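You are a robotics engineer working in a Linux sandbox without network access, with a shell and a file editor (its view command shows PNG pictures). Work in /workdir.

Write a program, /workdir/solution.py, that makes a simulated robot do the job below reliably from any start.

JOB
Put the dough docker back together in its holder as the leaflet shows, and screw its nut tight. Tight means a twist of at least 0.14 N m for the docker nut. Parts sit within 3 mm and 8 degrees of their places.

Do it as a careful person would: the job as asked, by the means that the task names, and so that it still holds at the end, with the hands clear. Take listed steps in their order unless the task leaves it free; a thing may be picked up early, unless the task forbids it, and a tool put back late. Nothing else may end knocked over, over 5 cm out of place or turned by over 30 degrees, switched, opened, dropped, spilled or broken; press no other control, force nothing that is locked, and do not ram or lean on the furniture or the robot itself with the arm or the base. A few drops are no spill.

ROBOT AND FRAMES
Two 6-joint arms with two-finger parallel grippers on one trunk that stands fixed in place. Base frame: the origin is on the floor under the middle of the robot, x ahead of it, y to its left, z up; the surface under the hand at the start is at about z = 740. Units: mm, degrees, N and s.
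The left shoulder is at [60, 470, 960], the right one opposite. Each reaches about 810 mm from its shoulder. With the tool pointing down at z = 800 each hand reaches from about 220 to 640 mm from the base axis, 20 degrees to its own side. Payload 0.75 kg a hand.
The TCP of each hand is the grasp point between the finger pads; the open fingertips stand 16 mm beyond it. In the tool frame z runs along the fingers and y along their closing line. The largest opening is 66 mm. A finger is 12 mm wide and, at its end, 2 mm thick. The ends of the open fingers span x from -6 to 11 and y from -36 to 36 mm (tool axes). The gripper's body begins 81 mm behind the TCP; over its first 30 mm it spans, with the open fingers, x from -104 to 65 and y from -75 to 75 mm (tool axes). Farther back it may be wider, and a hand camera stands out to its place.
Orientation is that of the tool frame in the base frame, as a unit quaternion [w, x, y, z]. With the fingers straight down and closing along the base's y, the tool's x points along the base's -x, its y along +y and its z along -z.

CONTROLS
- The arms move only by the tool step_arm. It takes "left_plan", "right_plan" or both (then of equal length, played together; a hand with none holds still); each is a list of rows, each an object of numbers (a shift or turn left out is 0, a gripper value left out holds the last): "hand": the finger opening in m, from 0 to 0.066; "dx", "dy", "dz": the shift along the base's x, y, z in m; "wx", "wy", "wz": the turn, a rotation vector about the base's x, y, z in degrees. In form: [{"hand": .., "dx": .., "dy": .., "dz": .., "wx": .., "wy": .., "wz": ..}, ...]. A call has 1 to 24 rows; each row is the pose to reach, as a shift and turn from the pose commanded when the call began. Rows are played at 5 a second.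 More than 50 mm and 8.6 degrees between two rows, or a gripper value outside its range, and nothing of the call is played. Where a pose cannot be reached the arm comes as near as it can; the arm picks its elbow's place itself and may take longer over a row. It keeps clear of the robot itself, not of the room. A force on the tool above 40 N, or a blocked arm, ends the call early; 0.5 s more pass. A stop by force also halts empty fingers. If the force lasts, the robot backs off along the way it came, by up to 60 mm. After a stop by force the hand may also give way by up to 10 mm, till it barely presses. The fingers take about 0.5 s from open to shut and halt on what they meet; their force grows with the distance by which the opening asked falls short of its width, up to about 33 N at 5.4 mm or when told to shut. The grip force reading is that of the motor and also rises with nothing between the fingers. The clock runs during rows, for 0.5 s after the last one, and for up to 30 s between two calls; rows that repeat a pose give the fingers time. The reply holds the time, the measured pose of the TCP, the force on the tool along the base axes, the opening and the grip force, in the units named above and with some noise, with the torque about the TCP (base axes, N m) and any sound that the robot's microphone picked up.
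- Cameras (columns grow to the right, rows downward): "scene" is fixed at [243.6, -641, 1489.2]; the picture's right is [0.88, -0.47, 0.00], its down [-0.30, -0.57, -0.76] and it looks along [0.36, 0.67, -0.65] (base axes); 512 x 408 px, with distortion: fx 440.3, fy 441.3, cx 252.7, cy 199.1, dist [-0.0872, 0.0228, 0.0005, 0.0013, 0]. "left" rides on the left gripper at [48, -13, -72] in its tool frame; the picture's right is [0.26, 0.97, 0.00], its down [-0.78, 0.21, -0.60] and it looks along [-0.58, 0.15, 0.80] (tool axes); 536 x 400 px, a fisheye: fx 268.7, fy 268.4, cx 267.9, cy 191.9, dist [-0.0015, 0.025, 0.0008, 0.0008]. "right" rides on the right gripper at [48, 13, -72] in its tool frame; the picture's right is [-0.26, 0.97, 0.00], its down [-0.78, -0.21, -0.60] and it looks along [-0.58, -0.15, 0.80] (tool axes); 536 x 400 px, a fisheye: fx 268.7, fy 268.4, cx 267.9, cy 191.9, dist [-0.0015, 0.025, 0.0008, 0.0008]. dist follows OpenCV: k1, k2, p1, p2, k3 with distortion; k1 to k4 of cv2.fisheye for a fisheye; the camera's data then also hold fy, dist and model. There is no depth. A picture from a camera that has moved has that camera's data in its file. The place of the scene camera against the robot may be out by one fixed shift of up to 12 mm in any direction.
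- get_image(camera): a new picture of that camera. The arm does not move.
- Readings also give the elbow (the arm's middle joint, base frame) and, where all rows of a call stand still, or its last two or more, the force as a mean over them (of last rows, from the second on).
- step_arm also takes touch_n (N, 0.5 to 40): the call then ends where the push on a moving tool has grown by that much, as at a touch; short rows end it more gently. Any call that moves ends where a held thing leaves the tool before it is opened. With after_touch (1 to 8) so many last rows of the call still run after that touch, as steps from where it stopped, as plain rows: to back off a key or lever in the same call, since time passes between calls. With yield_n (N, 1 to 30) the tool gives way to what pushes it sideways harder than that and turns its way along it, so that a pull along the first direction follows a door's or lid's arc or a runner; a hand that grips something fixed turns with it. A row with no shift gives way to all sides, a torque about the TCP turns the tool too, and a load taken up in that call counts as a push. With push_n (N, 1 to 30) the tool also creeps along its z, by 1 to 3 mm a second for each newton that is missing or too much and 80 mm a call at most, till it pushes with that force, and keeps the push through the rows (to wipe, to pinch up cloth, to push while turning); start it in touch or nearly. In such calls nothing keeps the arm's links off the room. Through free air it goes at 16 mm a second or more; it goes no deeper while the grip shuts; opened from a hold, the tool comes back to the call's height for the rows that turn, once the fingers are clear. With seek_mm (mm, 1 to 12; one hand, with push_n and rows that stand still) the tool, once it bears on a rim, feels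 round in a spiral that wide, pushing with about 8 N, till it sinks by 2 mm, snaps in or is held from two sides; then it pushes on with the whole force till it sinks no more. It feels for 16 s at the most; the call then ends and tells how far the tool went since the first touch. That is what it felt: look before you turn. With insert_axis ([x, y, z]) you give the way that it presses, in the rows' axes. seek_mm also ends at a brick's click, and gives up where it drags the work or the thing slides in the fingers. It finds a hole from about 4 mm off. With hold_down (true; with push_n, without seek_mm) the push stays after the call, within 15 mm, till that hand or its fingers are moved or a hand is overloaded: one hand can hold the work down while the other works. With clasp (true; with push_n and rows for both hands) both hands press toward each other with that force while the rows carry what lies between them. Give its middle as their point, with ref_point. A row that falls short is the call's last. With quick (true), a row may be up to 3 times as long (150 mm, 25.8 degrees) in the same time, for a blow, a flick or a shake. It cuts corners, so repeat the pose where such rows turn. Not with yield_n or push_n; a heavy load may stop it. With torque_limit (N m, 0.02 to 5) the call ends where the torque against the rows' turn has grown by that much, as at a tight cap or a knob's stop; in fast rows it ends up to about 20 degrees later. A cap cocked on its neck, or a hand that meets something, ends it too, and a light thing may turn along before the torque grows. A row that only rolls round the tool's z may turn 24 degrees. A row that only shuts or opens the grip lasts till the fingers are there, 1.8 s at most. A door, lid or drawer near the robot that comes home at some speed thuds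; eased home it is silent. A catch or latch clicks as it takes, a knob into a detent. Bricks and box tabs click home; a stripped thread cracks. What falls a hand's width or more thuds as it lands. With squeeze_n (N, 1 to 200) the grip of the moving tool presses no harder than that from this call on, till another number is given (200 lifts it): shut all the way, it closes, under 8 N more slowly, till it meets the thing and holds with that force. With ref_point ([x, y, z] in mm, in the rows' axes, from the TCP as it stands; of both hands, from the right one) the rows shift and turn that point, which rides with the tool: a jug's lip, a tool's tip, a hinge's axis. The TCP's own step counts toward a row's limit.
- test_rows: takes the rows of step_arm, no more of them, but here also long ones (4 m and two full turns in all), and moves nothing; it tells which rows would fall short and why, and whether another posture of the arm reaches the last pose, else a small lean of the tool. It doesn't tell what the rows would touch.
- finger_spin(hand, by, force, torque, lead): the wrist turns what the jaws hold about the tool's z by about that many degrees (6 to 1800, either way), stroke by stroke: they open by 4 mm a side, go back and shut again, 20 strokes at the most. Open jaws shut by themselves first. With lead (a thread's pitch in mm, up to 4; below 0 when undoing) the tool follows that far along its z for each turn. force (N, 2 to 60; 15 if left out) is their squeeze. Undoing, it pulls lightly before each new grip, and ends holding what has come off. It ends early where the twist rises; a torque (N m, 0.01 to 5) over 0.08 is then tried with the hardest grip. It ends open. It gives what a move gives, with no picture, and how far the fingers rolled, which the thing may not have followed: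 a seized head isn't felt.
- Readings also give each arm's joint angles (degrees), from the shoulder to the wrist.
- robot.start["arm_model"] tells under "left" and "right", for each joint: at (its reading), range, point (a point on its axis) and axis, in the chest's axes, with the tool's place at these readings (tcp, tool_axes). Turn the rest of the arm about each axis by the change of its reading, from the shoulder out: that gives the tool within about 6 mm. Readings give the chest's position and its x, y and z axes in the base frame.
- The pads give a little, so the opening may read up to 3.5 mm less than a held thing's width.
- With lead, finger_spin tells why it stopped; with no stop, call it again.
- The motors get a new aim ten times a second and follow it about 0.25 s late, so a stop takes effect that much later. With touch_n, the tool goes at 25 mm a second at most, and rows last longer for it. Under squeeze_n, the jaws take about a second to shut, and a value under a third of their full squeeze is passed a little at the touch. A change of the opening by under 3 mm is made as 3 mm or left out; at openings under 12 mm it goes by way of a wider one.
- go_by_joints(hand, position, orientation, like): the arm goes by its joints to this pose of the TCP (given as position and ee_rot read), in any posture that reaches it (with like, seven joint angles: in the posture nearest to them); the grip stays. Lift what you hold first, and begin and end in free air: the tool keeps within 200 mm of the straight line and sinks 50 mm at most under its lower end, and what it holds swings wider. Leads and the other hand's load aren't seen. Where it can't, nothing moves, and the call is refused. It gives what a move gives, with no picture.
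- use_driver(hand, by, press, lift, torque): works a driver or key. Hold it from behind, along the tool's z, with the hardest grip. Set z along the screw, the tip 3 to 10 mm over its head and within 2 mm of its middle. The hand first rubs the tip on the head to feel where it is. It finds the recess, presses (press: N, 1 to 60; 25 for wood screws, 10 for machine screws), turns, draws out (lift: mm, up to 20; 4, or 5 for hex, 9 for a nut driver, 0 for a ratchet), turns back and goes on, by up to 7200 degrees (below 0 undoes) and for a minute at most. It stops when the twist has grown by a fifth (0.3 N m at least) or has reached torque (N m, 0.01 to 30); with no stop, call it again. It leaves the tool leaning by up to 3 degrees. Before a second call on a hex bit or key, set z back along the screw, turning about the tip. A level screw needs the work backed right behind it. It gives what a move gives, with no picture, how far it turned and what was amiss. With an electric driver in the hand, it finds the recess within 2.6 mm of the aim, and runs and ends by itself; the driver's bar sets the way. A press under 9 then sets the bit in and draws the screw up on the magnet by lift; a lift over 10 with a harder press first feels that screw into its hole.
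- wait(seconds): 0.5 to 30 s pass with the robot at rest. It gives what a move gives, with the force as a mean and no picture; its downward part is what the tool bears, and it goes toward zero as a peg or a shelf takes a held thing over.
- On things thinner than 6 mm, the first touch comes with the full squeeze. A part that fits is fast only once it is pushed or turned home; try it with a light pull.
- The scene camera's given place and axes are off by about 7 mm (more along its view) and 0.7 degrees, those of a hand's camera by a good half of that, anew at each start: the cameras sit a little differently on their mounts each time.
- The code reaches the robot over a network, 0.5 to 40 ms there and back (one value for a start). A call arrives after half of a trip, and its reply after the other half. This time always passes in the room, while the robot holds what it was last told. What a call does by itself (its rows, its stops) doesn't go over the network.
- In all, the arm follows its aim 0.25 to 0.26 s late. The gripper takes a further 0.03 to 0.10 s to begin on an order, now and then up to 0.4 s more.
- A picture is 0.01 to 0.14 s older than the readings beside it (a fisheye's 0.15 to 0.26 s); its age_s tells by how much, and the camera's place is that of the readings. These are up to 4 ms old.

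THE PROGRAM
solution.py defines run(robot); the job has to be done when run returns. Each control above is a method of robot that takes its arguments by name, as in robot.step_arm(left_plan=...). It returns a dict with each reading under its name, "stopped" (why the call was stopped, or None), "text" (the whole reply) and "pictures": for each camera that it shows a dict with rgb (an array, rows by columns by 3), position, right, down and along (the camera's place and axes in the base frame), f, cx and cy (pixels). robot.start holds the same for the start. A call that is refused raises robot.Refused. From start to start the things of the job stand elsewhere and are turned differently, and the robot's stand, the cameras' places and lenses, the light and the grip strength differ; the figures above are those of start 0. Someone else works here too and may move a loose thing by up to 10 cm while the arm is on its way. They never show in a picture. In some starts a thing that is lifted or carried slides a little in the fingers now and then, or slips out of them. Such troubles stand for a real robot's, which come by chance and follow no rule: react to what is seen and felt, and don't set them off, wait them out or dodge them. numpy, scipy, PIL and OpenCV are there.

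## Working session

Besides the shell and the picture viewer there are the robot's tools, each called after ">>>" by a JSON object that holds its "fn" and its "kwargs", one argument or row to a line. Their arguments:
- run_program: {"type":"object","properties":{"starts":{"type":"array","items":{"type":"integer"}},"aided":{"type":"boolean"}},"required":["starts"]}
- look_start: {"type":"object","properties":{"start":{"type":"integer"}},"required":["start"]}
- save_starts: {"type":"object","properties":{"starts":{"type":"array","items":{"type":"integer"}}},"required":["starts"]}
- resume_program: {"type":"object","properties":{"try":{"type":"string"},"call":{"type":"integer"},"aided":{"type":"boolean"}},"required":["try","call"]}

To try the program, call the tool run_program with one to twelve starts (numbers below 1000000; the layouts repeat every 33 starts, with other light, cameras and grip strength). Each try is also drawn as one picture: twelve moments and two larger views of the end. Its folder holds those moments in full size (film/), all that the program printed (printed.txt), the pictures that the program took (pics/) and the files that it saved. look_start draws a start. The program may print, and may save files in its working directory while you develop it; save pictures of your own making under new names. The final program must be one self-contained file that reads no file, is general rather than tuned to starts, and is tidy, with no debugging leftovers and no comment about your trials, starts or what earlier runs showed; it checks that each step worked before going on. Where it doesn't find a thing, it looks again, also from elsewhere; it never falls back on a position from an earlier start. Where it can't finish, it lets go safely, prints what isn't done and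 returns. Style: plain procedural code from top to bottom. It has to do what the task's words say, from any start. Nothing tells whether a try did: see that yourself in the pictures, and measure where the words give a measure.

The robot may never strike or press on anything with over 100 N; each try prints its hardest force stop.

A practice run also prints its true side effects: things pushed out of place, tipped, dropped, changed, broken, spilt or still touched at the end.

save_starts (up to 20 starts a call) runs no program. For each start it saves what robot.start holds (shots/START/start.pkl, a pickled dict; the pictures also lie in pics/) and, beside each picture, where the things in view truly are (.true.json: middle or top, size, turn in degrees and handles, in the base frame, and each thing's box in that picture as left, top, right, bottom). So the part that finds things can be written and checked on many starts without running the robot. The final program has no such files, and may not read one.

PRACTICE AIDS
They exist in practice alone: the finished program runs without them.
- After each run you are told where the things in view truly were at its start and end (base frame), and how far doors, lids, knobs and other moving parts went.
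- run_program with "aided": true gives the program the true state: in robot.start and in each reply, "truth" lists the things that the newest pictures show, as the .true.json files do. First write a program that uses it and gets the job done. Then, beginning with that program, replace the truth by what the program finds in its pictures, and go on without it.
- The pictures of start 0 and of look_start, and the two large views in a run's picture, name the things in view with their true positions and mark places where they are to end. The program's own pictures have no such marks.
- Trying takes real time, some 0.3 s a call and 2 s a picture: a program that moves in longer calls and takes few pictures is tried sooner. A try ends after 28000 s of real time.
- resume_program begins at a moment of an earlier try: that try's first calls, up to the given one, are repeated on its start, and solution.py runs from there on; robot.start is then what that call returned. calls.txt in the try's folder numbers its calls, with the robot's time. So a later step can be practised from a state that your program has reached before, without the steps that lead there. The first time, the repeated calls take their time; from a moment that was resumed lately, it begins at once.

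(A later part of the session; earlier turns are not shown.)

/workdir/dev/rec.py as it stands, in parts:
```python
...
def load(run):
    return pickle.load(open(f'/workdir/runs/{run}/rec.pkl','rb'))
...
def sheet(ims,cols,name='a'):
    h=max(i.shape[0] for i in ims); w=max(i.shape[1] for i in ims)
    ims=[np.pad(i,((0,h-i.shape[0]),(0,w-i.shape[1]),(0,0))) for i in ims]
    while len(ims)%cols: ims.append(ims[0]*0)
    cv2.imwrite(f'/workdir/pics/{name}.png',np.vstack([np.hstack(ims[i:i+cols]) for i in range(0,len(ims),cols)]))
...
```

>>> {"fn": "run_program", "kwargs": {
  "starts": [16,17,18,19,20,21,22,23,24,25]
}}

```text
start 16: the program ran to its end; ended at 1158 s after 609 calls; force stops 0; side effects: none; picture: runs/033_start16/film.png
truly, at the start (base frame, mm): pin wheel middle [382.0, 133.0, 747.0], turned -117.0 degrees; docker spacer middle [424.0, 0.0, 746.0], turned -108.0 degrees; pin wheel middle [425.0, 254.0, 747.0], turned -50.0 degrees; docker spacer middle [426.0, -175.0, 746.0], turned -109.0 degrees; pin wheel middle [538.0, 234.0, 747.0], turned -45.0 degrees; docker spacer middle [377.0, -107.0, 746.0], turned -52.0 degrees; pin wheel middle [666.0, 167.0, 747.0], turned -38.0 degrees; docker spacer middle [438.0, -123.0, 746.0], turned -111.0 degrees; pin wheel middle [582.0, 376.0, 747.0], turned -39.0 degrees; end collar middle [617.0, -180.0, 744.0], turned -77.0 degrees; docker nut middle [623.0, -328.0, 749.0], turned -80.0 degrees; docker frame middle [570.0, -18.0, 836.0], turned -90.0 degrees
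truly, at the end (base frame, mm): pin wheel middle [570.0, 80.0, 789.0], turned -119.0 degrees; pin wheel middle [570.0, 80.0, 841.0], turned -59.0 degrees; pin wheel middle [570.0, 80.0, 815.0], turned -59.0 degrees; pin wheel middle [571.0, 80.0, 892.0], turned 1.0 degrees; pin wheel middle [571.0, 80.0, 866.0], turned -59.0 degrees; end collar middle [570.0, 80.0, 904.0], turned -89.0 degrees; docker nut middle [570.0, 80.0, 919.0], turned -52.0 degrees; docker frame middle [570.0, -17.0, 836.0], turned -90.0 degrees; leaflet middle [854.0, 124.0, 873.0], turned -93.0 degrees
The docker is assembled and its nut is tight.

start 17: the program ran to its end; ended at 1175 s after 631 calls; force stops 0; side effects: none; picture: runs/033_start17/film.png
truly, at the start (base frame, mm): pin wheel middle [366.0, 175.0, 747.0], turned -110.0 degrees; docker spacer middle [425.0, -74.0, 746.0], turned -110.0 degrees; pin wheel middle [379.0, 319.0, 747.0], turned -110.0 degrees; docker spacer middle [531.0, -191.0, 746.0], turned -81.0 degrees; pin wheel middle [554.0, 267.0, 747.0], turned -44.0 degrees; docker spacer middle [476.0, -195.0, 746.0], turned -118.0 degrees; pin wheel middle [710.0, 223.0, 747.0], turned -42.0 degrees; docker spacer middle [646.0, -227.0, 746.0], turned -76.0 degrees; pin wheel middle [534.0, 356.0, 747.0], turned 0.0 degrees; end collar middle [611.0, -181.0, 744.0], turned -102.0 degrees; docker nut middle [484.0, -293.0, 749.0], turned -84.0 degrees; docker frame middle [570.0, -18.0, 836.0], turned -90.0 degrees
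truly, at the end (base frame, mm): pin wheel middle [571.0, 80.0, 789.0], turned -122.0 degrees; pin wheel middle [571.0, 80.0, 841.0], turned -117.0 degrees; pin wheel middle [570.0, 80.0, 815.0], turned -56.0 degrees; pin wheel middle [571.0, 80.0, 892.0], turned -60.0 degrees; pin wheel middle [571.0, 80.0, 866.0], turned -30.0 degrees; end collar middle [570.0, 80.0, 904.0], turned -120.0 degrees; docker nut middle [570.0, 80.0, 919.0], turned -63.0 degrees; docker frame middle [570.0, -17.0, 836.0], turned -90.0 degrees
The docker is assembled and its nut is tight.

start 18: the program ran to its end; ended at 1158 s after 631 calls; force stops 0; side effects: none; picture: runs/033_start18/film.png
truly, at the start (base frame, mm): pin wheel middle [376.0, 138.0, 747.0], turned -91.0 degrees; docker spacer middle [416.0, -27.0, 746.0], turned -67.0 degrees; pin wheel middle [445.0, 308.0, 747.0], turned -72.0 degrees; docker spacer middle [382.0, -78.0, 746.0], turned -108.0 degrees; pin wheel middle [545.0, 205.0, 747.0], turned -28.0 degrees; docker spacer middle [599.0, -206.0, 746.0], turned -112.0 degrees; pin wheel middle [639.0, 206.0, 747.0], turned -44.0 degrees; docker spacer middle [502.0, -170.0, 746.0], turned -98.0 degrees; pin wheel middle [658.0, 338.0, 747.0], turned -49.0 degrees; end collar middle [662.0, -94.0, 744.0], turned -68.0 degrees; docker nut middle [365.0, -231.0, 749.0], turned -62.0 degrees; docker frame middle [570.0, -18.0, 836.0], turned -90.0 degrees
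truly, at the end (base frame, mm): pin wheel middle [570.0, 80.0, 815.0], turned -90.0 degrees; pin wheel middle [571.0, 80.0, 892.0], turned -88.0 degrees; pin wheel middle [570.0, 81.0, 789.0], turned -31.0 degrees; pin wheel middle [570.0, 80.0, 841.0], turned -60.0 degrees; pin wheel middle [570.0, 80.0, 866.0], turned -92.0 degrees; end collar middle [571.0, 80.0, 904.0], turned -88.0 degrees; docker nut middle [570.0, 80.0, 919.0], turned -57.0 degrees; docker frame middle [570.0, -17.0, 836.0], turned -90.0 degrees
The docker is assembled and its nut is tight.

start 19: the program ran to its end; ended at 1155 s after 615 calls; force stops 0; side effects: none; picture: runs/033_start19/film.png
truly, at the start (base frame, mm): pin wheel middle [458.0, 136.0, 747.0], turned -77.0 degrees; docker spacer middle [447.0, 67.0, 746.0], turned -129.0 degrees; pin wheel middle [431.0, 326.0, 747.0], turned -95.0 degrees; docker spacer middle [473.0, -148.0, 746.0], turned -91.0 degrees; pin wheel middle [530.0, 247.0, 747.0], turned -62.0 degrees; docker spacer middle [409.0, -197.0, 746.0], turned -109.0 degrees; pin wheel middle [652.0, 219.0, 747.0], turned -47.0 degrees; docker spacer middle [427.0, -114.0, 746.0], turned -121.0 degrees; pin wheel middle [535.0, 401.0, 747.0], turned -68.0 degrees; end collar middle [652.0, -102.0, 744.0], turned -86.0 degrees; docker nut middle [518.0, -157.0, 749.0], turned -104.0 degrees; docker frame middle [570.0, -18.0, 836.0], turned -90.0 degrees
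truly, at the end (base frame, mm): pin wheel middle [571.0, 80.0, 789.0], turned -90.0 degrees; pin wheel middle [570.0, 80.0, 866.0], turned -120.0 degrees; pin wheel middle [570.0, 80.0, 841.0], turned -89.0 degrees; pin wheel middle [570.0, 80.0, 815.0], turned -59.0 degrees; pin wheel middle [571.0, 80.0, 892.0], turned -90.0 degrees; end collar middle [571.0, 80.0, 904.0], turned -120.0 degrees; docker nut middle [570.0, 80.0, 919.0], turned -107.0 degrees; docker frame middle [570.0, -17.0, 836.0], turned -90.0 degrees
The docker is assembled and its nut is tight.

start 20: the program ran to its end; ended at 1120 s after 611 calls; force stops 0; side effects: none; picture: runs/033_start20/film.png
truly, at the start (base frame, mm): pin wheel middle [370.0, 123.0, 747.0], turned -79.0 degrees; docker spacer middle [422.0, 11.0, 746.0], turned -88.0 degrees; pin wheel middle [413.0, 334.0, 747.0], turned -76.0 degrees; docker spacer middle [402.0, -77.0, 746.0], turned -92.0 degrees; pin wheel middle [525.0, 195.0, 747.0], turned -31.0 degrees; docker spacer middle [504.0, -258.0, 746.0], turned -126.0 degrees; pin wheel middle [647.0, 214.0, 747.0], turned -42.0 degrees; docker spacer middle [432.0, -199.0, 746.0], turned -84.0 degrees; pin wheel middle [641.0, 381.0, 747.0], turned -67.0 degrees; end collar middle [593.0, -189.0, 744.0], turned -110.0 degrees; docker nut middle [409.0, -283.0, 749.0], turned -121.0 degrees; docker frame middle [570.0, -18.0, 836.0], turned -90.0 degrees
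truly, at the end (base frame, mm): pin wheel middle [570.0, 80.0, 841.0], turned -63.0 degrees; pin wheel middle [570.0, 80.0, 866.0], turned -90.0 degrees; pin wheel middle [570.0, 81.0, 789.0], turned -30.0 degrees; pin wheel middle [571.0, 80.0, 815.0], turned -60.0 degrees; pin wheel middle [570.0, 80.0, 892.0], turned -90.0 degrees; docker nut middle [570.0, 80.0, 919.0], turned -106.0 degrees; docker frame middle [570.0, -17.0, 836.0], turned -90.0 degrees; leaflet middle [843.0, 123.0, 873.0], turned -102.0 degrees
The docker is assembled and its nut is tight.

start 21: the program ran to its end; ended at 1217 s after 655 calls; force stops 0; side effects: none; picture: runs/033_start21/film.png
truly, at the start (base frame, mm): pin wheel middle [398.0, 114.0, 747.0], turned -77.0 degrees; docker spacer middle [433.0, -53.0, 746.0], turned -57.0 degrees; pin wheel middle [340.0, 237.0, 747.0], turned -111.0 degrees; docker spacer middle [415.0, -137.0, 746.0], turned -76.0 degrees; pin wheel middle [478.0, 278.0, 747.0], turned -75.0 degrees; docker spacer middle [550.0, -272.0, 746.0], turned -111.0 degrees; pin wheel middle [646.0, 181.0, 747.0], turned -11.0 degrees; docker spacer middle [578.0, -219.0, 746.0], turned -95.0 degrees; pin wheel middle [677.0, 349.0, 747.0], turned -22.0 degrees; end collar middle [699.0, -223.0, 744.0], turned -82.0 degrees; docker nut middle [374.0, -195.0, 749.0], turned -123.0 degrees; docker frame middle [570.0, -18.0, 836.0], turned -90.0 degrees
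truly, at the end (base frame, mm): pin wheel middle [570.0, 80.0, 789.0], turned -62.0 degrees; docker spacer middle [570.0, 80.0, 802.0], turned -49.0 degrees; pin wheel middle [571.0, 80.0, 892.0], turned -150.0 degrees; docker spacer middle [570.0, 80.0, 828.0], turned -46.0 degrees; pin wheel middle [570.0, 80.0, 841.0], turned -91.0 degrees; docker spacer middle [570.0, 80.0, 853.0], turned -98.0 degrees; pin wheel middle [571.0, 80.0, 866.0], turned -3.0 degrees; docker spacer middle [571.0, 80.0, 879.0], turned -90.0 degrees; pin wheel middle [571.0, 80.0, 815.0], turned -60.0 degrees; end collar middle [571.0, 80.0, 904.0], turned -59.0 degrees; docker nut middle [570.0, 80.0, 919.0], turned -121.0 degrees; docker frame middle [570.0, -17.0, 836.0], turned -90.0 degrees
The docker is assembled and its nut is tight.

start 22: the program ran to its end; ended at 1186 s after 630 calls; force stops 0; side effects: none; picture: runs/033_start22/film.png
truly, at the start (base frame, mm): pin wheel middle [370.0, 149.0, 747.0], turned -118.0 degrees; docker spacer middle [430.0, -87.0, 746.0], turned -63.0 degrees; pin wheel middle [412.0, 247.0, 747.0], turned -91.0 degrees; docker spacer middle [509.0, -163.0, 746.0], turned -111.0 degrees; pin wheel middle [504.0, 241.0, 747.0], turned -44.0 degrees; docker spacer middle [375.0, -166.0, 746.0], turned -112.0 degrees; pin wheel middle [637.0, 219.0, 747.0], turned -36.0 degrees; docker spacer middle [460.0, -222.0, 746.0], turned -101.0 degrees; pin wheel middle [466.0, 397.0, 747.0], turned -29.0 degrees; end collar middle [686.0, -209.0, 744.0], turned -97.0 degrees; docker nut middle [581.0, -281.0, 749.0], turned -118.0 degrees; docker frame middle [570.0, -18.0, 836.0], turned -90.0 degrees
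truly, at the end (base frame, mm): pin wheel middle [570.0, 79.0, 841.0], turned -121.0 degrees; pin wheel middle [570.0, 80.0, 866.0], turned -89.0 degrees; pin wheel middle [570.0, 80.0, 789.0], turned -60.0 degrees; pin wheel middle [570.0, 80.0, 815.0], turned -58.0 degrees; pin wheel middle [569.0, 80.0, 892.0], turned -61.0 degrees; end collar middle [569.0, 80.0, 904.0], turned -91.0 degrees; docker nut middle [570.0, 80.0, 919.0], turned -95.0 degrees; docker frame middle [570.0, -18.0, 836.0], turned -90.0 degrees
The docker is assembled and its nut is tight.

start 23: the program ran to its end; ended at 1168 s after 650 calls; force stops 0; side effects: none; picture: runs/033_start23/film.png
truly, at the start (base frame, mm): pin wheel middle [355.0, 192.0, 747.0], turned -117.0 degrees; docker spacer middle [464.0, -66.0, 746.0], turned -117.0 degrees; pin wheel middle [411.0, 331.0, 747.0], turned -85.0 degrees; docker spacer middle [409.0, -156.0, 746.0], turned -124.0 degrees; pin wheel middle [458.0, 243.0, 747.0], turned -50.0 degrees; docker spacer middle [382.0, -96.0, 746.0], turned -108.0 degrees; pin wheel middle [584.0, 204.0, 747.0], turned -63.0 degrees; docker spacer middle [493.0, -156.0, 746.0], turned -68.0 degrees; pin wheel middle [515.0, 370.0, 747.0], turned -1.0 degrees; end collar middle [598.0, -213.0, 744.0], turned -85.0 degrees; docker nut middle [571.0, -303.0, 749.0], turned -69.0 degrees; docker frame middle [570.0, -18.0, 836.0], turned -90.0 degrees
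truly, at the end (base frame, mm): pin wheel middle [570.0, 80.0, 866.0], turned -120.0 degrees; pin wheel middle [570.0, 80.0, 841.0], turned -120.0 degrees; docker spacer middle [570.0, 80.0, 853.0], turned -131.0 degrees; pin wheel middle [570.0, 80.0, 815.0], turned -60.0 degrees; pin wheel middle [570.0, 80.0, 789.0], turned -90.0 degrees; pin wheel middle [570.0, 80.0, 892.0], turned -29.0 degrees; end collar middle [570.0, 80.0, 904.0], turned -70.0 degrees; docker nut middle [570.0, 80.0, 919.0], turned -49.0 degrees; docker frame middle [570.0, -17.0, 836.0], turned -90.0 degrees; leaflet middle [851.0, 155.0, 873.0], turned -103.0 degrees
The docker is assembled and its nut is tight.

start 24: the program ran to its end; ended at 1357 s after 734 calls; force stops 0; side effects: none; picture: runs/033_start24/film.png
truly, at the start (base frame, mm): pin wheel middle [381.0, 162.0, 747.0], turned -79.0 degrees; docker spacer middle [476.0, 38.0, 746.0], turned -71.0 degrees; pin wheel middle [429.0, 317.0, 747.0], turned -51.0 degrees; docker spacer middle [473.0, -139.0, 746.0], turned -94.0 degrees; pin wheel middle [561.0, 269.0, 747.0], turned -73.0 degrees; docker spacer middle [398.0, -148.0, 746.0], turned -77.0 degrees; pin wheel middle [640.0, 213.0, 747.0], turned -43.0 degrees; docker spacer middle [578.0, -273.0, 746.0], turned -85.0 degrees; pin wheel middle [533.0, 366.0, 747.0], turned -14.0 degrees; end collar middle [614.0, -189.0, 744.0], turned -103.0 degrees; docker nut middle [365.0, -196.0, 749.0], turned -125.0 degrees; docker frame middle [570.0, -18.0, 836.0], turned -90.0 degrees
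truly, at the end (base frame, mm): pin wheel middle [570.0, 80.0, 789.0], turned -89.0 degrees; pin wheel middle [570.0, 80.0, 866.0], turned -60.0 degrees; pin wheel middle [570.0, 80.0, 815.0], turned -118.0 degrees; pin wheel middle [570.0, 80.0, 841.0], turned -60.0 degrees; pin wheel middle [570.0, 80.0, 892.0], turned -30.0 degrees; end collar middle [570.0, 80.0, 904.0], turned -90.0 degrees; docker nut middle [570.0, 80.0, 919.0], turned -123.0 degrees; docker frame middle [570.0, -17.0, 836.0], turned -90.0 degrees; leaflet middle [824.0, 45.0, 873.0], turned -81.0 degrees
The docker is assembled and its nut is tight.

start 25: the program ran to its end; ended at 1177 s after 627 calls; force stops 0; side effects: none; picture: runs/033_start25/film.png
truly, at the start (base frame, mm): pin wheel middle [432.0, 185.0, 747.0], turned -99.0 degrees; docker spacer middle [428.0, 27.0, 746.0], turned -74.0 degrees; pin wheel middle [408.0, 285.0, 747.0], turned -81.0 degrees; docker spacer middle [488.0, -79.0, 746.0], turned -109.0 degrees; pin wheel middle [513.0, 203.0, 747.0], turned -81.0 degrees; docker spacer middle [555.0, -169.0, 746.0], turned -81.0 degrees; pin wheel middle [652.0, 198.0, 747.0], turned -70.0 degrees; docker spacer middle [451.0, -186.0, 746.0], turned -95.0 degrees; pin wheel middle [478.0, 399.0, 747.0], turned -21.0 degrees; end collar middle [637.0, -205.0, 744.0], turned -106.0 degrees; docker nut middle [487.0, -280.0, 749.0], turned -95.0 degrees; docker frame middle [570.0, -18.0, 836.0], turned -90.0 degrees
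truly, at the end (base frame, mm): pin wheel middle [570.0, 80.0, 789.0], turned -90.0 degrees; pin wheel middle [570.0, 80.0, 866.0], turned -90.0 degrees; pin wheel middle [570.0, 80.0, 815.0], turned -89.0 degrees; pin wheel middle [570.0, 80.0, 841.0], turned -89.0 degrees; pin wheel middle [570.0, 80.0, 892.0], turned -60.0 degrees; end collar middle [570.0, 80.0, 904.0], turned -110.0 degrees; docker nut middle [570.0, 80.0, 919.0], turned -77.0 degrees; docker frame middle [570.0, -17.0, 836.0], turned -90.0 degrees
The docker is assembled and its nut is tight.
```

```bash
cd /workdir; md5sum solution.py; cat runs/033_start24/printed.txt; ls runs/033_start20/film; ls runs/033_start20/pics | head -8; ls runs/033_start20/pics | wc -l; cat runs/033_start20/pics/$(ls runs/033_start20/pics | grep json | sed -n 20p); awk '{print $4,$5,$6,$7}' runs/033_start*/calls.txt | sort | uniq -c
```

```text
30a6cdc3a55aa9aa2f69bedfc62fc611  solution.py
The docker is assembled and its nut is tight.
00_0s.png
01_40s.png
02_80s.png
03_136s.png
04_194s.png
05_274s.png
06_379s.png
07_524s.png
08_685s.png
09_848s.png
10_993s.png
11_1120s.png
000_left.json
000_left.png
000_right.json
000_right.png
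000_scene.json
000_scene.png
002_right.json
002_right.png
204
{"position": [528.2, 208.0, 881.1], "right": [-0.0482, -0.988, 0.1472], "down": [-0.9829, 0.0732, 0.1691], "along": [-0.1778, -0.1365, -0.9746], "f": 268.7, "cx": 267.9, "cy": 191.9, "fy": 268.4, "dist": [-0.0015, 0.025, 0.0008, 0.0008], "model": "fisheye", "age_s": 0.219}   1076 get_image   
   5317 step_arm   
```

View /workdir/runs/033_start20/film.png

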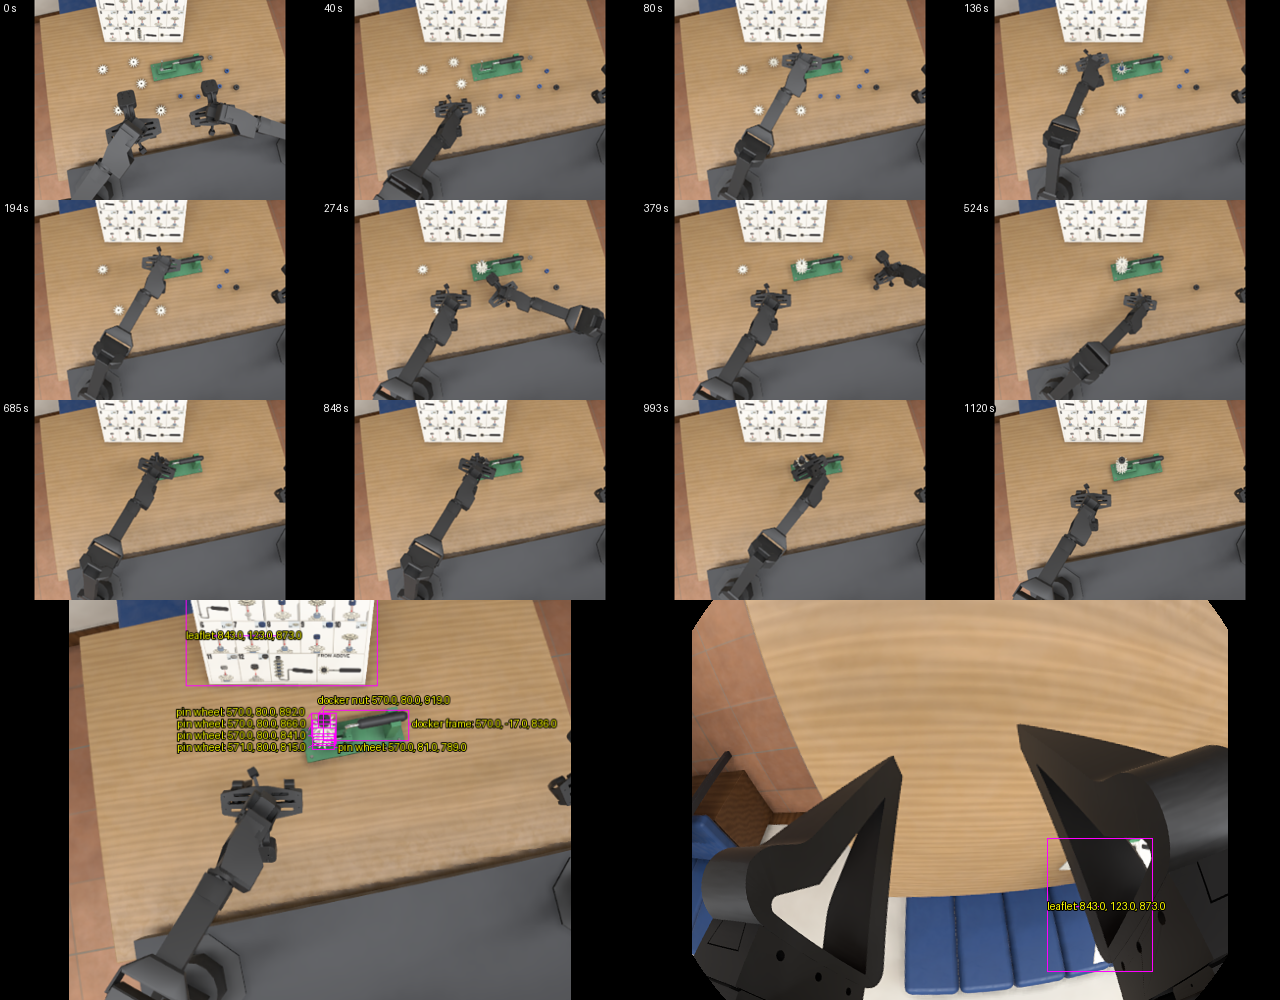

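```bash
cd /workdir; cat > dev/seq.py <<'E'
import sys,glob,json,cv2,numpy as np
from rec import sheet
ims=[]
for d in sorted(glob.glob('/workdir/runs/%s_*'%sys.argv[1])):
    out=''; insp=[]; fs=sorted(glob.glob(d+'/pics/*.json'))[3:]
    for n,f in enumerate(fs):
        j=json.load(open(f)); p=np.array(j['position']); a=np.array(j['along']); num=f.split('/')[-1][:3]
        r=np.hypot(p[0]-570,p[1]-80)
        if n<13: c=''
        elif 'right' in f: c='r'
        elif p[2]>1000 and 100<r<160 and abs(p[1]-85)<60 and a[2]>-0.999 and p[0]<480 and p[2]<1070: c='I%s '%num; insp.append(f)
        elif r<55 and p[2]>940: c='a'
        elif p[2]<945: c='p'
        else: c='s'
        out+=c
    print(d.split('_')[-1],out)
    im=cv2.imread(insp[-1].replace('.json','.png'))[0:300,120:420].copy(); cv2.putText(im,d.split('_')[-1],(3,14),0,0.5,(0,255,255),1); ims.append(im)
sheet(ims,5)
E
python3 dev/seq.py 033
```

```text
start16 aappaaI069 ppaaI098 ppaaI123 ppaaI149 ppaaI173 rrrppaaI223 ppaaI249 rrrppaaI295 pppppaaI340 rrrppaaI386 rrrppaaI440 aaaaaaaaaaaaaa
start17 aappaaI065 ppaaI092 ppaaI118 rrrppaaI173 ppaaI198 rrrppaaI244 ppaaI271 rrrppaaI320 ppaaI342 rrrppaaI389 rrrppaaI441 aaaaaaaaaaaaaa
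start18 aappaaI066 ppaaI095 ppaaI125 ppaaI149 ppaaI172 rrrppaaI223 ppaaI248 rrrpprrrrsasssssppaaI326 ppaaI348 rrrrrppaaI411 rrrppaaI461 aaaaaaaaaaaaaa
start19 aappaaI069 ppaaI098 ppaaI128 ppaaI153 ppaaI179 rrrppaasppaasrrrppaaI301 ppaasrrrrrppaaI392 rrrppaaI443 aaaaaaaaaaaaaa
start20 aappaaI071 ppaaI098 ppaaI127 ppaaI152 ppaaI176 rrrppaaI227 ppaaI250 rrrrrrppaaI303 ppaaI327 rrrppaaI374 rrrppaaI421 aaaaaaaaaaaaaa
start21 aapppppaaI072 ppaaI103 ppaaI133 ppaaI161 pppppaaI197 rrrppaaI248 pppppaaI292 rrrppaaI338 pppppaaI383 rrrppaaI432 rrrppaaI479 aaaaaaaaaaaaaa
start22 aappaaI071 ppaaI101 ppaaI128 rrrppaaI181 ppaaI205 rrrppaaI257 ppaaI282 rrrppaaI332 ppaaI357 rrrppaaI402 rrrppaaI459 aaaaaaaaaaaaaaa
start23 aappI056 I059 ppaaI089 ppaaI116 ppaaI141 ppaaI166 ppaaI192 rrrppaaI237 pppppaaI264 rrrppaaI313 ppI327 I329 rrrrsasssssppaaI373 rrrppaaI424 rrrppaaI477 aaaaaaaaaaaaaa
start24 rrrrrssssssssrrrrrssasssssaappaaI140 ppaaI164 ppaaI191 rrrppaaI239 ppaaI261 rrrppaaI306 ppaaI331 rrrppaaI376 ppprrrrsasssssppaaI434 rrrpppppaaI492 rrrppaaI540 aaaaaaaaaaaaaa
start25 aappaaI071 ppaaI100 ppaaI126 ppprrrppaaI193 ppaaI218 rrrppaaI268 ppaaI289 rrrppaaI334 ppaaI357 rrrppaaI406 rrrppaaI461 aaaaaaaaaaaaaa
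```

View /workdir/pics/a.png

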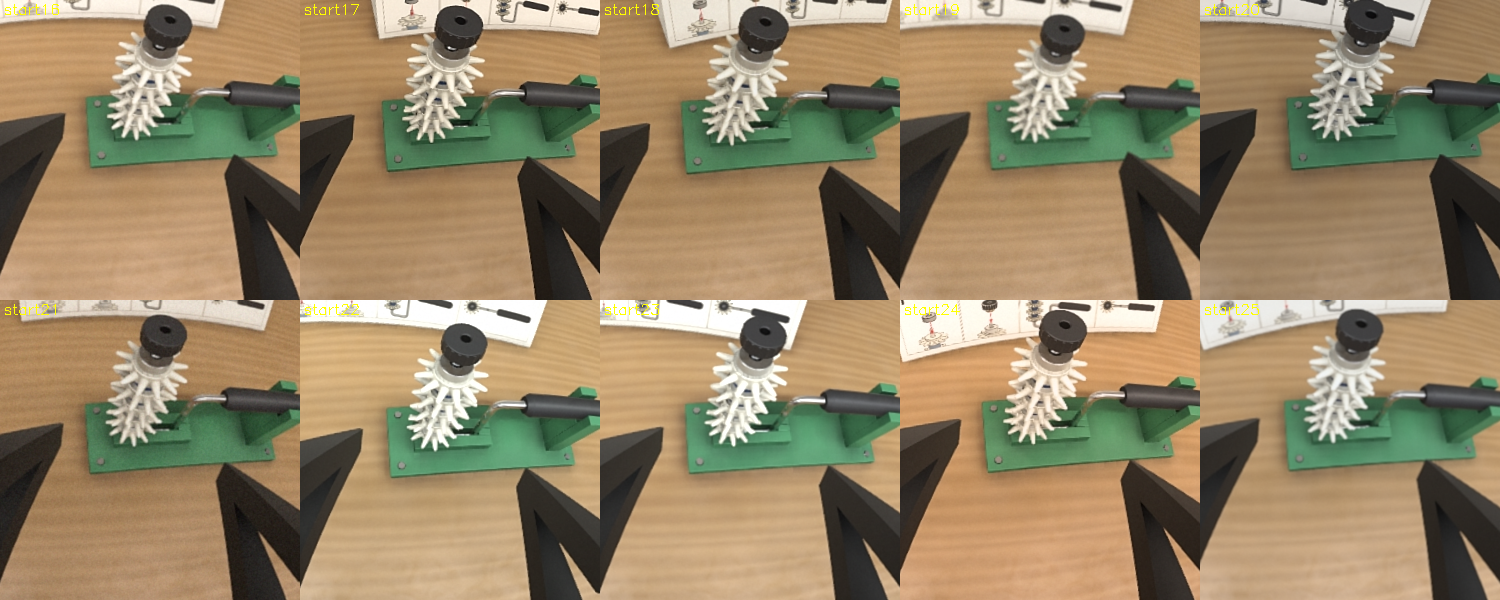

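```bash
cd /workdir; cat > dev/seq2.py <<'E'
import sys,glob,cv2,numpy as np
from rec import sheet
ims=[]
for spec in sys.argv[2:]:
    s,after,n=map(int,spec.split(':'))
    fs=[f for f in sorted(glob.glob('/workdir/runs/%s_start%d/pics/*.png'%(sys.argv[1],s))) if int(f.split('/')[-1][:3])>after][:n]
    T={l.split()[0]:l.split()[1] for l in open('/workdir/runs/%s_start%d/calls.txt'%(sys.argv[1],s))}
    for k in range(6):
        if k>=len(fs): ims.append(ims[0]*0); continue
        num=fs[k].split('/')[-1][:3]
        im=cv2.resize(cv2.imread(fs[k])[0:330,60:480],None,fx=0.56,fy=0.56,interpolation=cv2.INTER_AREA); cv2.putText(im,'%d #%s t%s'%(s,num,T[str(int(num))]),(3,14),0,0.45,(0,255,255),1); ims.append(im)
sheet(ims,6)
E
python3 dev/seq2.py 033 16:295:6 18:248:6 20:250:6 21:32:6 21:161:6 21:248:6 21:338:6; cp pics/a.png pics/b.png; python3 dev/seq2.py 033 23:32:6 23:237:6 23:313:6 24:376:6 24:458:6 25:126:6 19:325:6
```

```text
(no output)
```

View /workdir/pics/b.png

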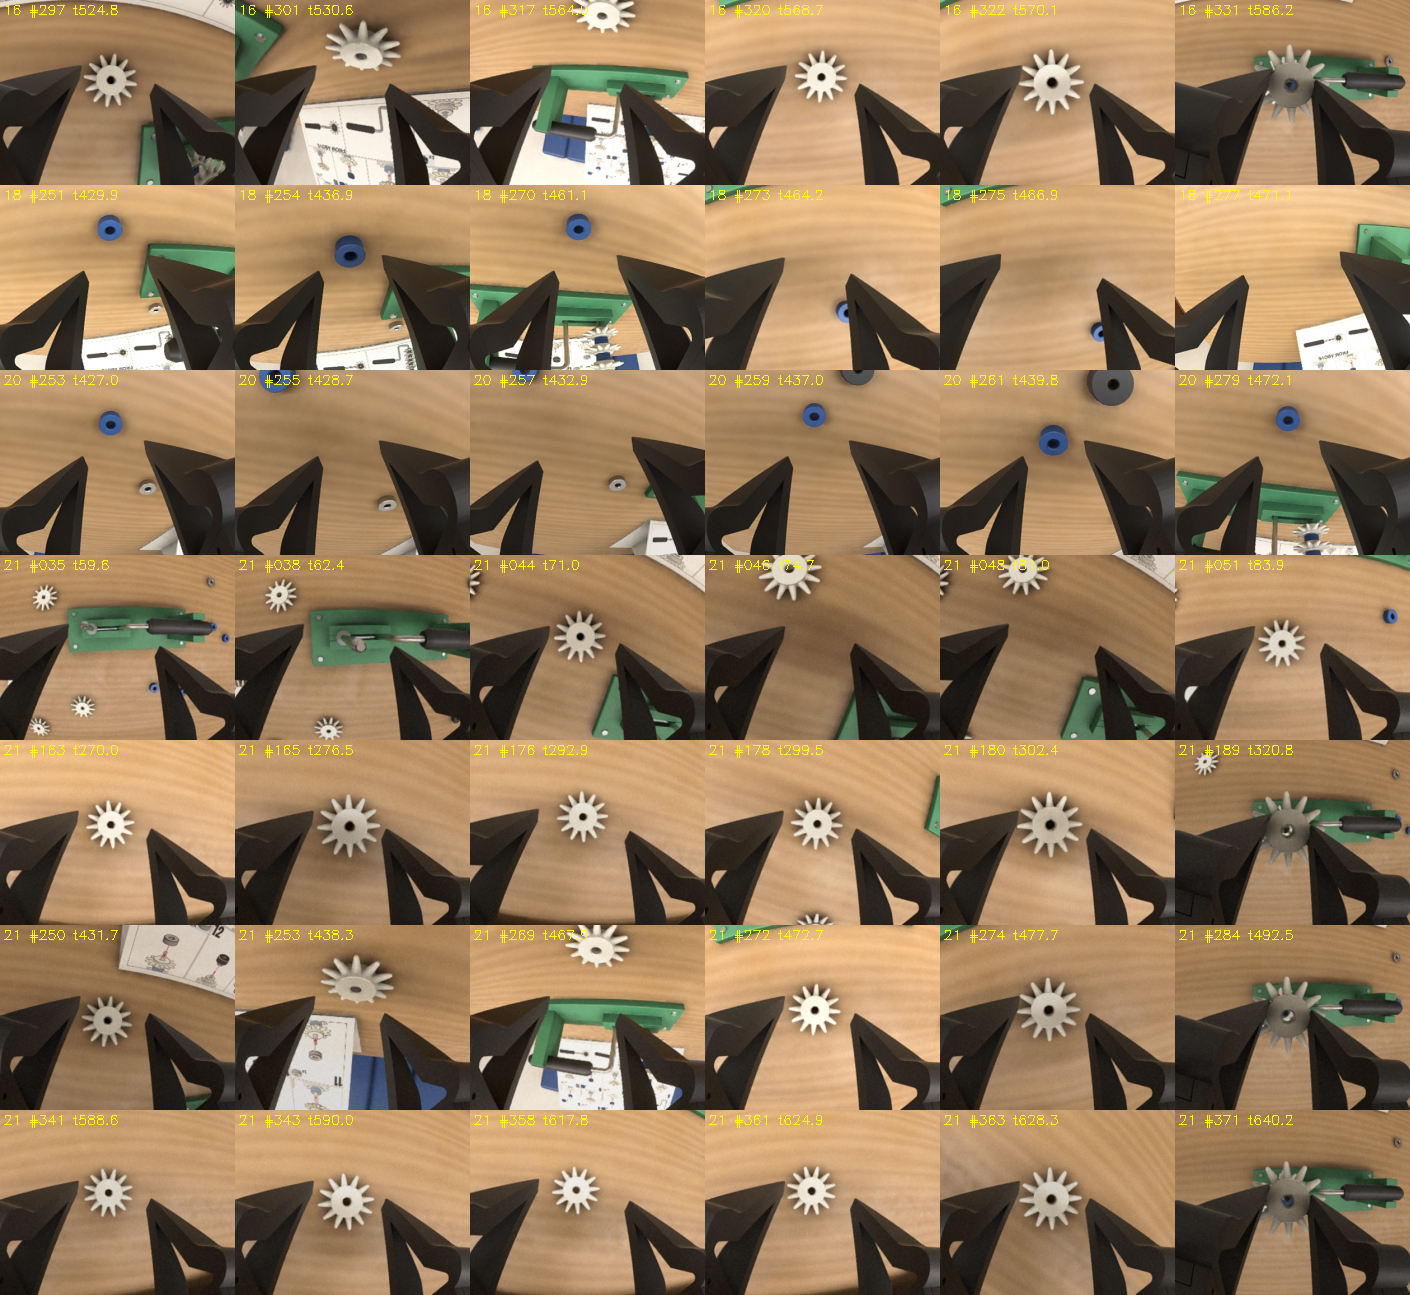

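View /workdir/pics/a.png

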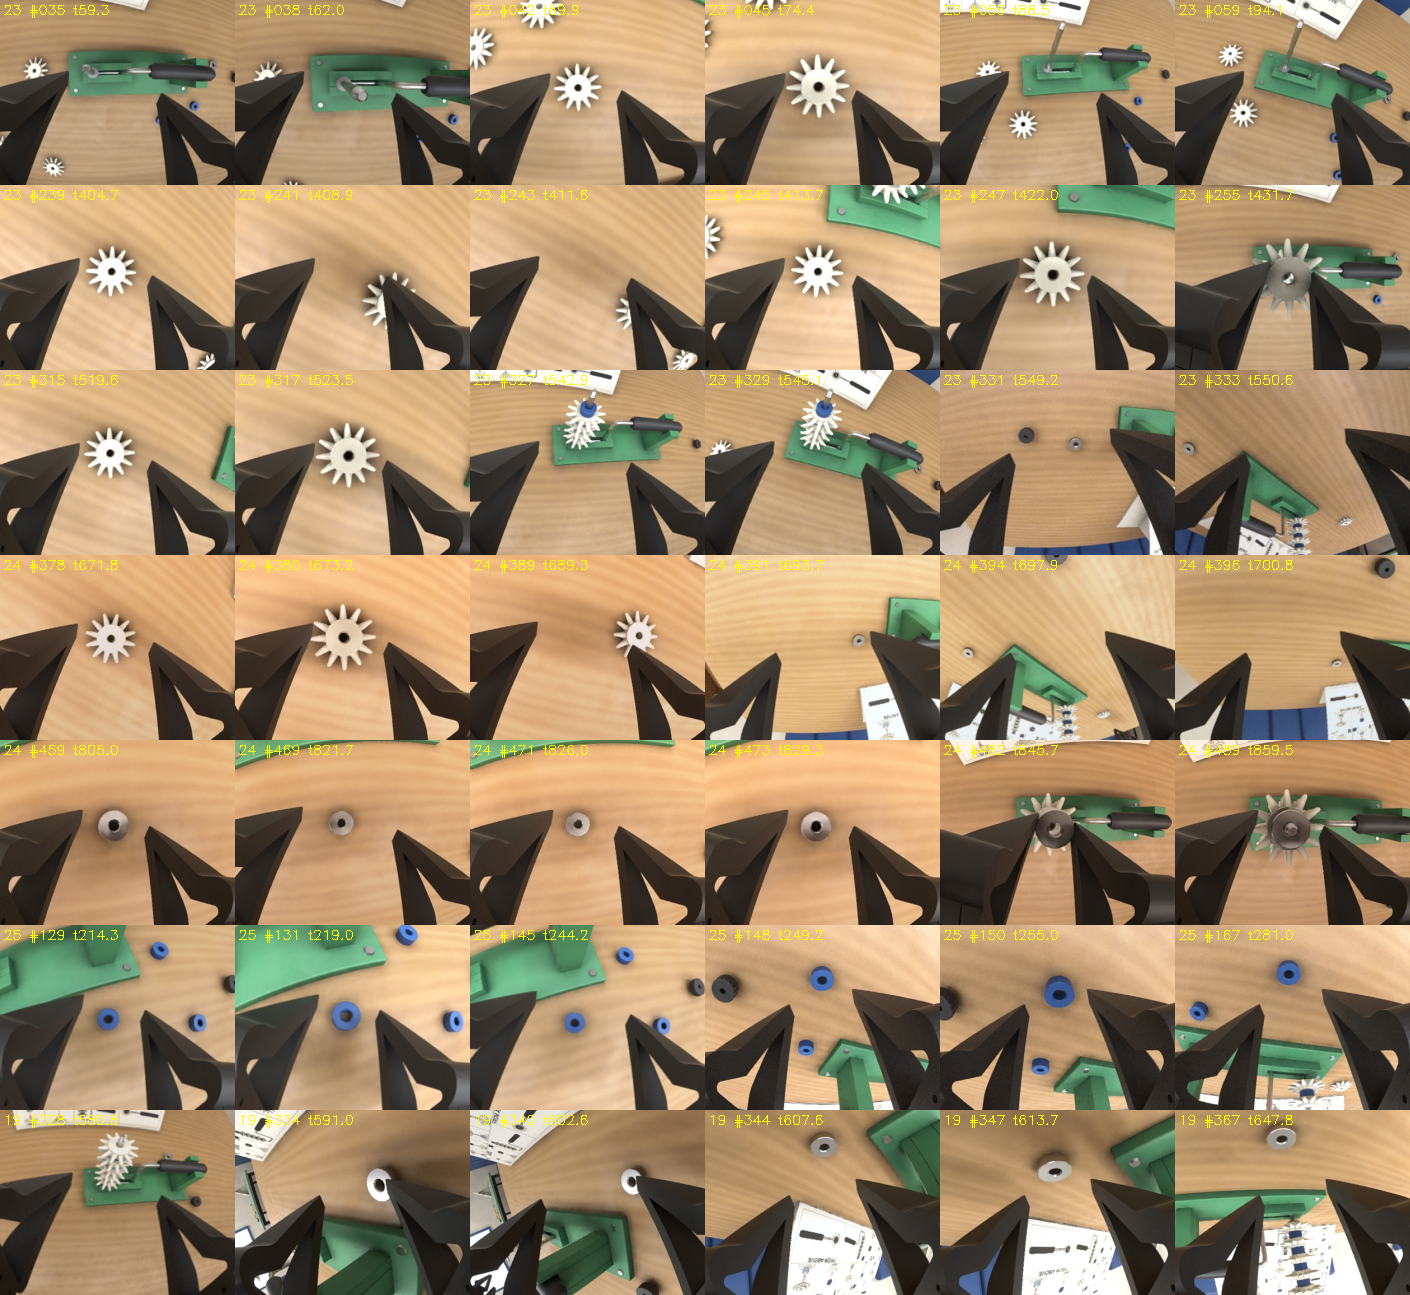

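>>> {"fn": "run_program", "kwargs": {
  "starts": [26,27,28,29,30,31,32]
}}

```text
start 26: the program ran to its end; ended at 1168 s after 643 calls; force stops 0; side effects: none; picture: runs/034_start26/film.png
truly, at the start (base frame, mm): pin wheel middle [464.0, 184.0, 747.0], turned -72.0 degrees; docker spacer middle [505.0, -154.0, 746.0], turned -52.0 degrees; pin wheel middle [430.0, 343.0, 747.0], turned -92.0 degrees; docker spacer middle [413.0, -129.0, 746.0], turned -82.0 degrees; pin wheel middle [554.0, 269.0, 747.0], turned -64.0 degrees; docker spacer middle [485.0, -227.0, 746.0], turned -54.0 degrees; pin wheel middle [642.0, 212.0, 747.0], turned -49.0 degrees; docker spacer middle [599.0, -264.0, 746.0], turned -81.0 degrees; pin wheel middle [567.0, 379.0, 747.0], turned -11.0 degrees; end collar middle [624.0, -197.0, 744.0], turned -75.0 degrees; docker nut middle [409.0, -212.0, 749.0], turned -94.0 degrees; docker frame middle [570.0, -18.0, 836.0], turned -90.0 degrees
truly, at the end (base frame, mm): pin wheel middle [570.0, 80.0, 789.0], turned -89.0 degrees; docker spacer middle [570.0, 80.0, 879.0], turned -52.0 degrees; pin wheel middle [570.0, 80.0, 866.0], turned -118.0 degrees; pin wheel middle [570.0, 80.0, 841.0], turned -88.0 degrees; pin wheel middle [570.0, 80.0, 815.0], turned -58.0 degrees; docker spacer middle [570.0, 80.0, 853.0], turned -58.0 degrees; pin wheel middle [569.0, 80.0, 892.0], turned -30.0 degrees; end collar middle [569.0, 80.0, 904.0], turned -90.0 degrees; docker nut middle [570.0, 80.0, 919.0], turned -89.0 degrees; docker frame middle [570.0, -17.0, 836.0], turned -90.0 degrees; leaflet middle [819.0, 59.0, 873.0], turned -95.0 degrees
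The docker is assembled and its nut is tight.

start 27: the program ran to its end; ended at 1192 s after 653 calls; force stops 0; side effects: none; picture: runs/034_start27/film.png
truly, at the start (base frame, mm): pin wheel middle [350.0, 112.0, 747.0], turned -100.0 degrees; docker spacer middle [553.0, -181.0, 746.0], turned -101.0 degrees; pin wheel middle [458.0, 224.0, 747.0], turned -92.0 degrees; docker spacer middle [391.0, -83.0, 746.0], turned -107.0 degrees; pin wheel middle [553.0, 232.0, 747.0], turned -78.0 degrees; docker spacer middle [619.0, -255.0, 746.0], turned -107.0 degrees; pin wheel middle [657.0, 217.0, 747.0], turned -62.0 degrees; docker spacer middle [435.0, -204.0, 746.0], turned -110.0 degrees; pin wheel middle [553.0, 329.0, 747.0], turned -71.0 degrees; end collar middle [704.0, -164.0, 744.0], turned -79.0 degrees; docker nut middle [457.0, -280.0, 749.0], turned -123.0 degrees; docker frame middle [570.0, -18.0, 836.0], turned -90.0 degrees
truly, at the end (base frame, mm): pin wheel middle [570.0, 80.0, 866.0], turned -88.0 degrees; pin wheel middle [570.0, 81.0, 815.0], turned -89.0 degrees; pin wheel middle [570.0, 80.0, 841.0], turned -88.0 degrees; pin wheel middle [570.0, 80.0, 892.0], turned -90.0 degrees; pin wheel middle [570.0, 81.0, 789.0], turned -89.0 degrees; end collar middle [570.0, 80.0, 904.0], turned -60.0 degrees; docker nut middle [570.0, 80.0, 919.0], turned -107.0 degrees; docker frame middle [570.0, -17.0, 836.0], turned -90.0 degrees; leaflet middle [836.0, 97.0, 873.0], turned -85.0 degrees
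The docker is assembled and its nut is tight.

start 28: the program ran to its end; ended at 1116 s after 602 calls; force stops 0; side effects: none; picture: runs/034_start28/film.png
truly, at the start (base frame, mm): pin wheel middle [354.0, 127.0, 747.0], turned -102.0 degrees; docker spacer middle [482.0, 7.0, 746.0], turned -57.0 degrees; pin wheel middle [341.0, 298.0, 747.0], turned -80.0 degrees; docker spacer middle [434.0, -171.0, 746.0], turned -72.0 degrees; pin wheel middle [460.0, 295.0, 747.0], turned -64.0 degrees; docker spacer middle [465.0, -78.0, 746.0], turned -117.0 degrees; pin wheel middle [657.0, 234.0, 747.0], turned -81.0 degrees; docker spacer middle [635.0, -223.0, 746.0], turned -100.0 degrees; pin wheel middle [560.0, 399.0, 747.0], turned -49.0 degrees; end collar middle [664.0, -156.0, 744.0], turned -69.0 degrees; docker nut middle [527.0, -300.0, 749.0], turned -128.0 degrees; docker frame middle [570.0, -18.0, 836.0], turned -90.0 degrees
truly, at the end (base frame, mm): pin wheel middle [571.0, 80.0, 789.0], turned -88.0 degrees; pin wheel middle [571.0, 80.0, 866.0], turned -91.0 degrees; pin wheel middle [571.0, 80.0, 841.0], turned -88.0 degrees; pin wheel middle [571.0, 80.0, 815.0], turned -88.0 degrees; pin wheel middle [571.0, 80.0, 892.0], turned -90.0 degrees; end collar middle [571.0, 80.0, 904.0], turned -90.0 degrees; docker nut middle [570.0, 80.0, 919.0], turned -106.0 degrees; docker frame middle [570.0, -17.0, 836.0], turned -90.0 degrees
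The docker is assembled and its nut is tight.

start 29: the program ran to its end; ended at 1181 s after 644 calls; force stops 0; side effects: none; picture: runs/034_start29/film.png
truly, at the start (base frame, mm): pin wheel middle [405.0, 224.0, 747.0], turned -117.0 degrees; docker spacer middle [477.0, -101.0, 746.0], turned -95.0 degrees; pin wheel middle [445.0, 356.0, 747.0], turned -82.0 degrees; docker spacer middle [402.0, -29.0, 746.0], turned -72.0 degrees; pin wheel middle [537.0, 244.0, 747.0], turned -28.0 degrees; docker spacer middle [454.0, -153.0, 746.0], turned -119.0 degrees; pin wheel middle [710.0, 230.0, 747.0], turned -42.0 degrees; docker spacer middle [430.0, -219.0, 746.0], turned -71.0 degrees; pin wheel middle [630.0, 393.0, 747.0], turned -28.0 degrees; end collar middle [529.0, -170.0, 744.0], turned -94.0 degrees; docker nut middle [582.0, -300.0, 749.0], turned -56.0 degrees; docker frame middle [570.0, -18.0, 836.0], turned -90.0 degrees
truly, at the end (base frame, mm): pin wheel middle [570.0, 79.0, 841.0], turned -119.0 degrees; pin wheel middle [570.0, 79.0, 866.0], turned -119.0 degrees; pin wheel middle [570.0, 79.0, 892.0], turned -60.0 degrees; pin wheel middle [570.0, 79.0, 815.0], turned -60.0 degrees; end collar middle [570.0, 79.0, 904.0], turned -90.0 degrees; docker nut middle [570.0, 79.0, 919.0], turned -27.0 degrees; docker frame middle [570.0, -18.0, 836.0], turned -90.0 degrees
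The docker is assembled and its nut is tight.

start 30: the program ran to its end; ended at 1123 s after 614 calls; force stops 0; side effects: none; picture: runs/034_start30/film.png
truly, at the start (base frame, mm): pin wheel middle [464.0, 129.0, 747.0], turned -60.0 degrees; docker spacer middle [429.0, 3.0, 746.0], turned -64.0 degrees; pin wheel middle [429.0, 353.0, 747.0], turned -44.0 degrees; docker spacer middle [399.0, -54.0, 746.0], turned -104.0 degrees; pin wheel middle [520.0, 249.0, 747.0], turned -63.0 degrees; docker spacer middle [435.0, -134.0, 746.0], turned -98.0 degrees; pin wheel middle [631.0, 216.0, 747.0], turned -49.0 degrees; docker spacer middle [618.0, -244.0, 746.0], turned -87.0 degrees; pin wheel middle [651.0, 360.0, 747.0], turned -1.0 degrees; end collar middle [623.0, -153.0, 744.0], turned -68.0 degrees; docker nut middle [433.0, -295.0, 749.0], turned -110.0 degrees; docker frame middle [570.0, -18.0, 836.0], turned -90.0 degrees
truly, at the end (base frame, mm): pin wheel middle [571.0, 80.0, 789.0], turned -60.0 degrees; pin wheel middle [571.0, 80.0, 892.0], turned -60.0 degrees; pin wheel middle [571.0, 80.0, 866.0], turned -91.0 degrees; pin wheel middle [570.0, 80.0, 815.0], turned -56.0 degrees; pin wheel middle [571.0, 80.0, 841.0], turned -29.0 degrees; end collar middle [570.0, 80.0, 904.0], turned -90.0 degrees; docker nut middle [570.0, 80.0, 919.0], turned -92.0 degrees; docker frame middle [570.0, -17.0, 836.0], turned -90.0 degrees
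The docker is assembled and its nut is tight.

start 31: the program ran to its end; ended at 1157 s after 609 calls; force stops 0; side effects: none; picture: runs/034_start31/film.png
truly, at the start (base frame, mm): pin wheel middle [396.0, 142.0, 747.0], turned -70.0 degrees; docker spacer middle [432.0, -73.0, 746.0], turned -107.0 degrees; pin wheel middle [371.0, 269.0, 747.0], turned -57.0 degrees; docker spacer middle [377.0, -76.0, 746.0], turned -94.0 degrees; pin wheel middle [492.0, 242.0, 747.0], turned -48.0 degrees; docker spacer middle [454.0, -143.0, 746.0], turned -74.0 degrees; pin wheel middle [587.0, 243.0, 747.0], turned -88.0 degrees; docker spacer middle [583.0, -265.0, 746.0], turned -74.0 degrees; pin wheel middle [475.0, 337.0, 747.0], turned -14.0 degrees; end collar middle [584.0, -162.0, 744.0], turned -81.0 degrees; docker nut middle [448.0, -314.0, 749.0], turned -65.0 degrees; docker frame middle [570.0, -18.0, 836.0], turned -90.0 degrees
truly, at the end (base frame, mm): pin wheel middle [570.0, 79.0, 815.0], turned -60.0 degrees; pin wheel middle [570.0, 79.0, 892.0], turned -60.0 degrees; pin wheel middle [570.0, 79.0, 866.0], turned -60.0 degrees; pin wheel middle [570.0, 79.0, 789.0], turned -120.0 degrees; pin wheel middle [570.0, 79.0, 841.0], turned -30.0 degrees; end collar middle [570.0, 80.0, 904.0], turned -120.0 degrees; docker nut middle [570.0, 79.0, 919.0], turned -44.0 degrees; docker frame middle [570.0, -18.0, 836.0], turned -90.0 degrees
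The docker is assembled and its nut is tight.

start 32: the program ran to its end; ended at 1178 s after 640 calls; force stops 0; side effects: none; picture: runs/034_start32/film.png
truly, at the start (base frame, mm): pin wheel middle [448.0, 84.0, 747.0], turned -109.0 degrees; docker spacer middle [418.0, -77.0, 746.0], turned -89.0 degrees; pin wheel middle [411.0, 220.0, 747.0], turned -74.0 degrees; docker spacer middle [542.0, -187.0, 746.0], turned -97.0 degrees; pin wheel middle [684.0, 296.0, 747.0], turned -89.0 degrees; docker spacer middle [469.0, -165.0, 746.0], turned -94.0 degrees; pin wheel middle [500.0, 244.0, 747.0], turned -64.0 degrees; docker spacer middle [535.0, -253.0, 746.0], turned -99.0 degrees; pin wheel middle [589.0, 372.0, 747.0], turned -46.0 degrees; end collar middle [597.0, -172.0, 744.0], turned -53.0 degrees; docker nut middle [597.0, -241.0, 749.0], turned -64.0 degrees; docker frame middle [570.0, -18.0, 836.0], turned -90.0 degrees
truly, at the end (base frame, mm): pin wheel middle [570.0, 80.0, 789.0], turned -120.0 degrees; pin wheel middle [570.0, 80.0, 841.0], turned -90.0 degrees; pin wheel middle [570.0, 80.0, 892.0], turned -121.0 degrees; pin wheel middle [570.0, 80.0, 815.0], turned -90.0 degrees; pin wheel middle [570.0, 80.0, 866.0], turned -90.0 degrees; end collar middle [570.0, 80.0, 904.0], turned -90.0 degrees; docker nut middle [570.0, 80.0, 919.0], turned -32.0 degrees; docker frame middle [570.0, -17.0, 836.0], turned -90.0 degrees; leaflet middle [851.0, 108.0, 873.0], turned -92.0 degrees
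The docker is assembled and its nut is tight.
```

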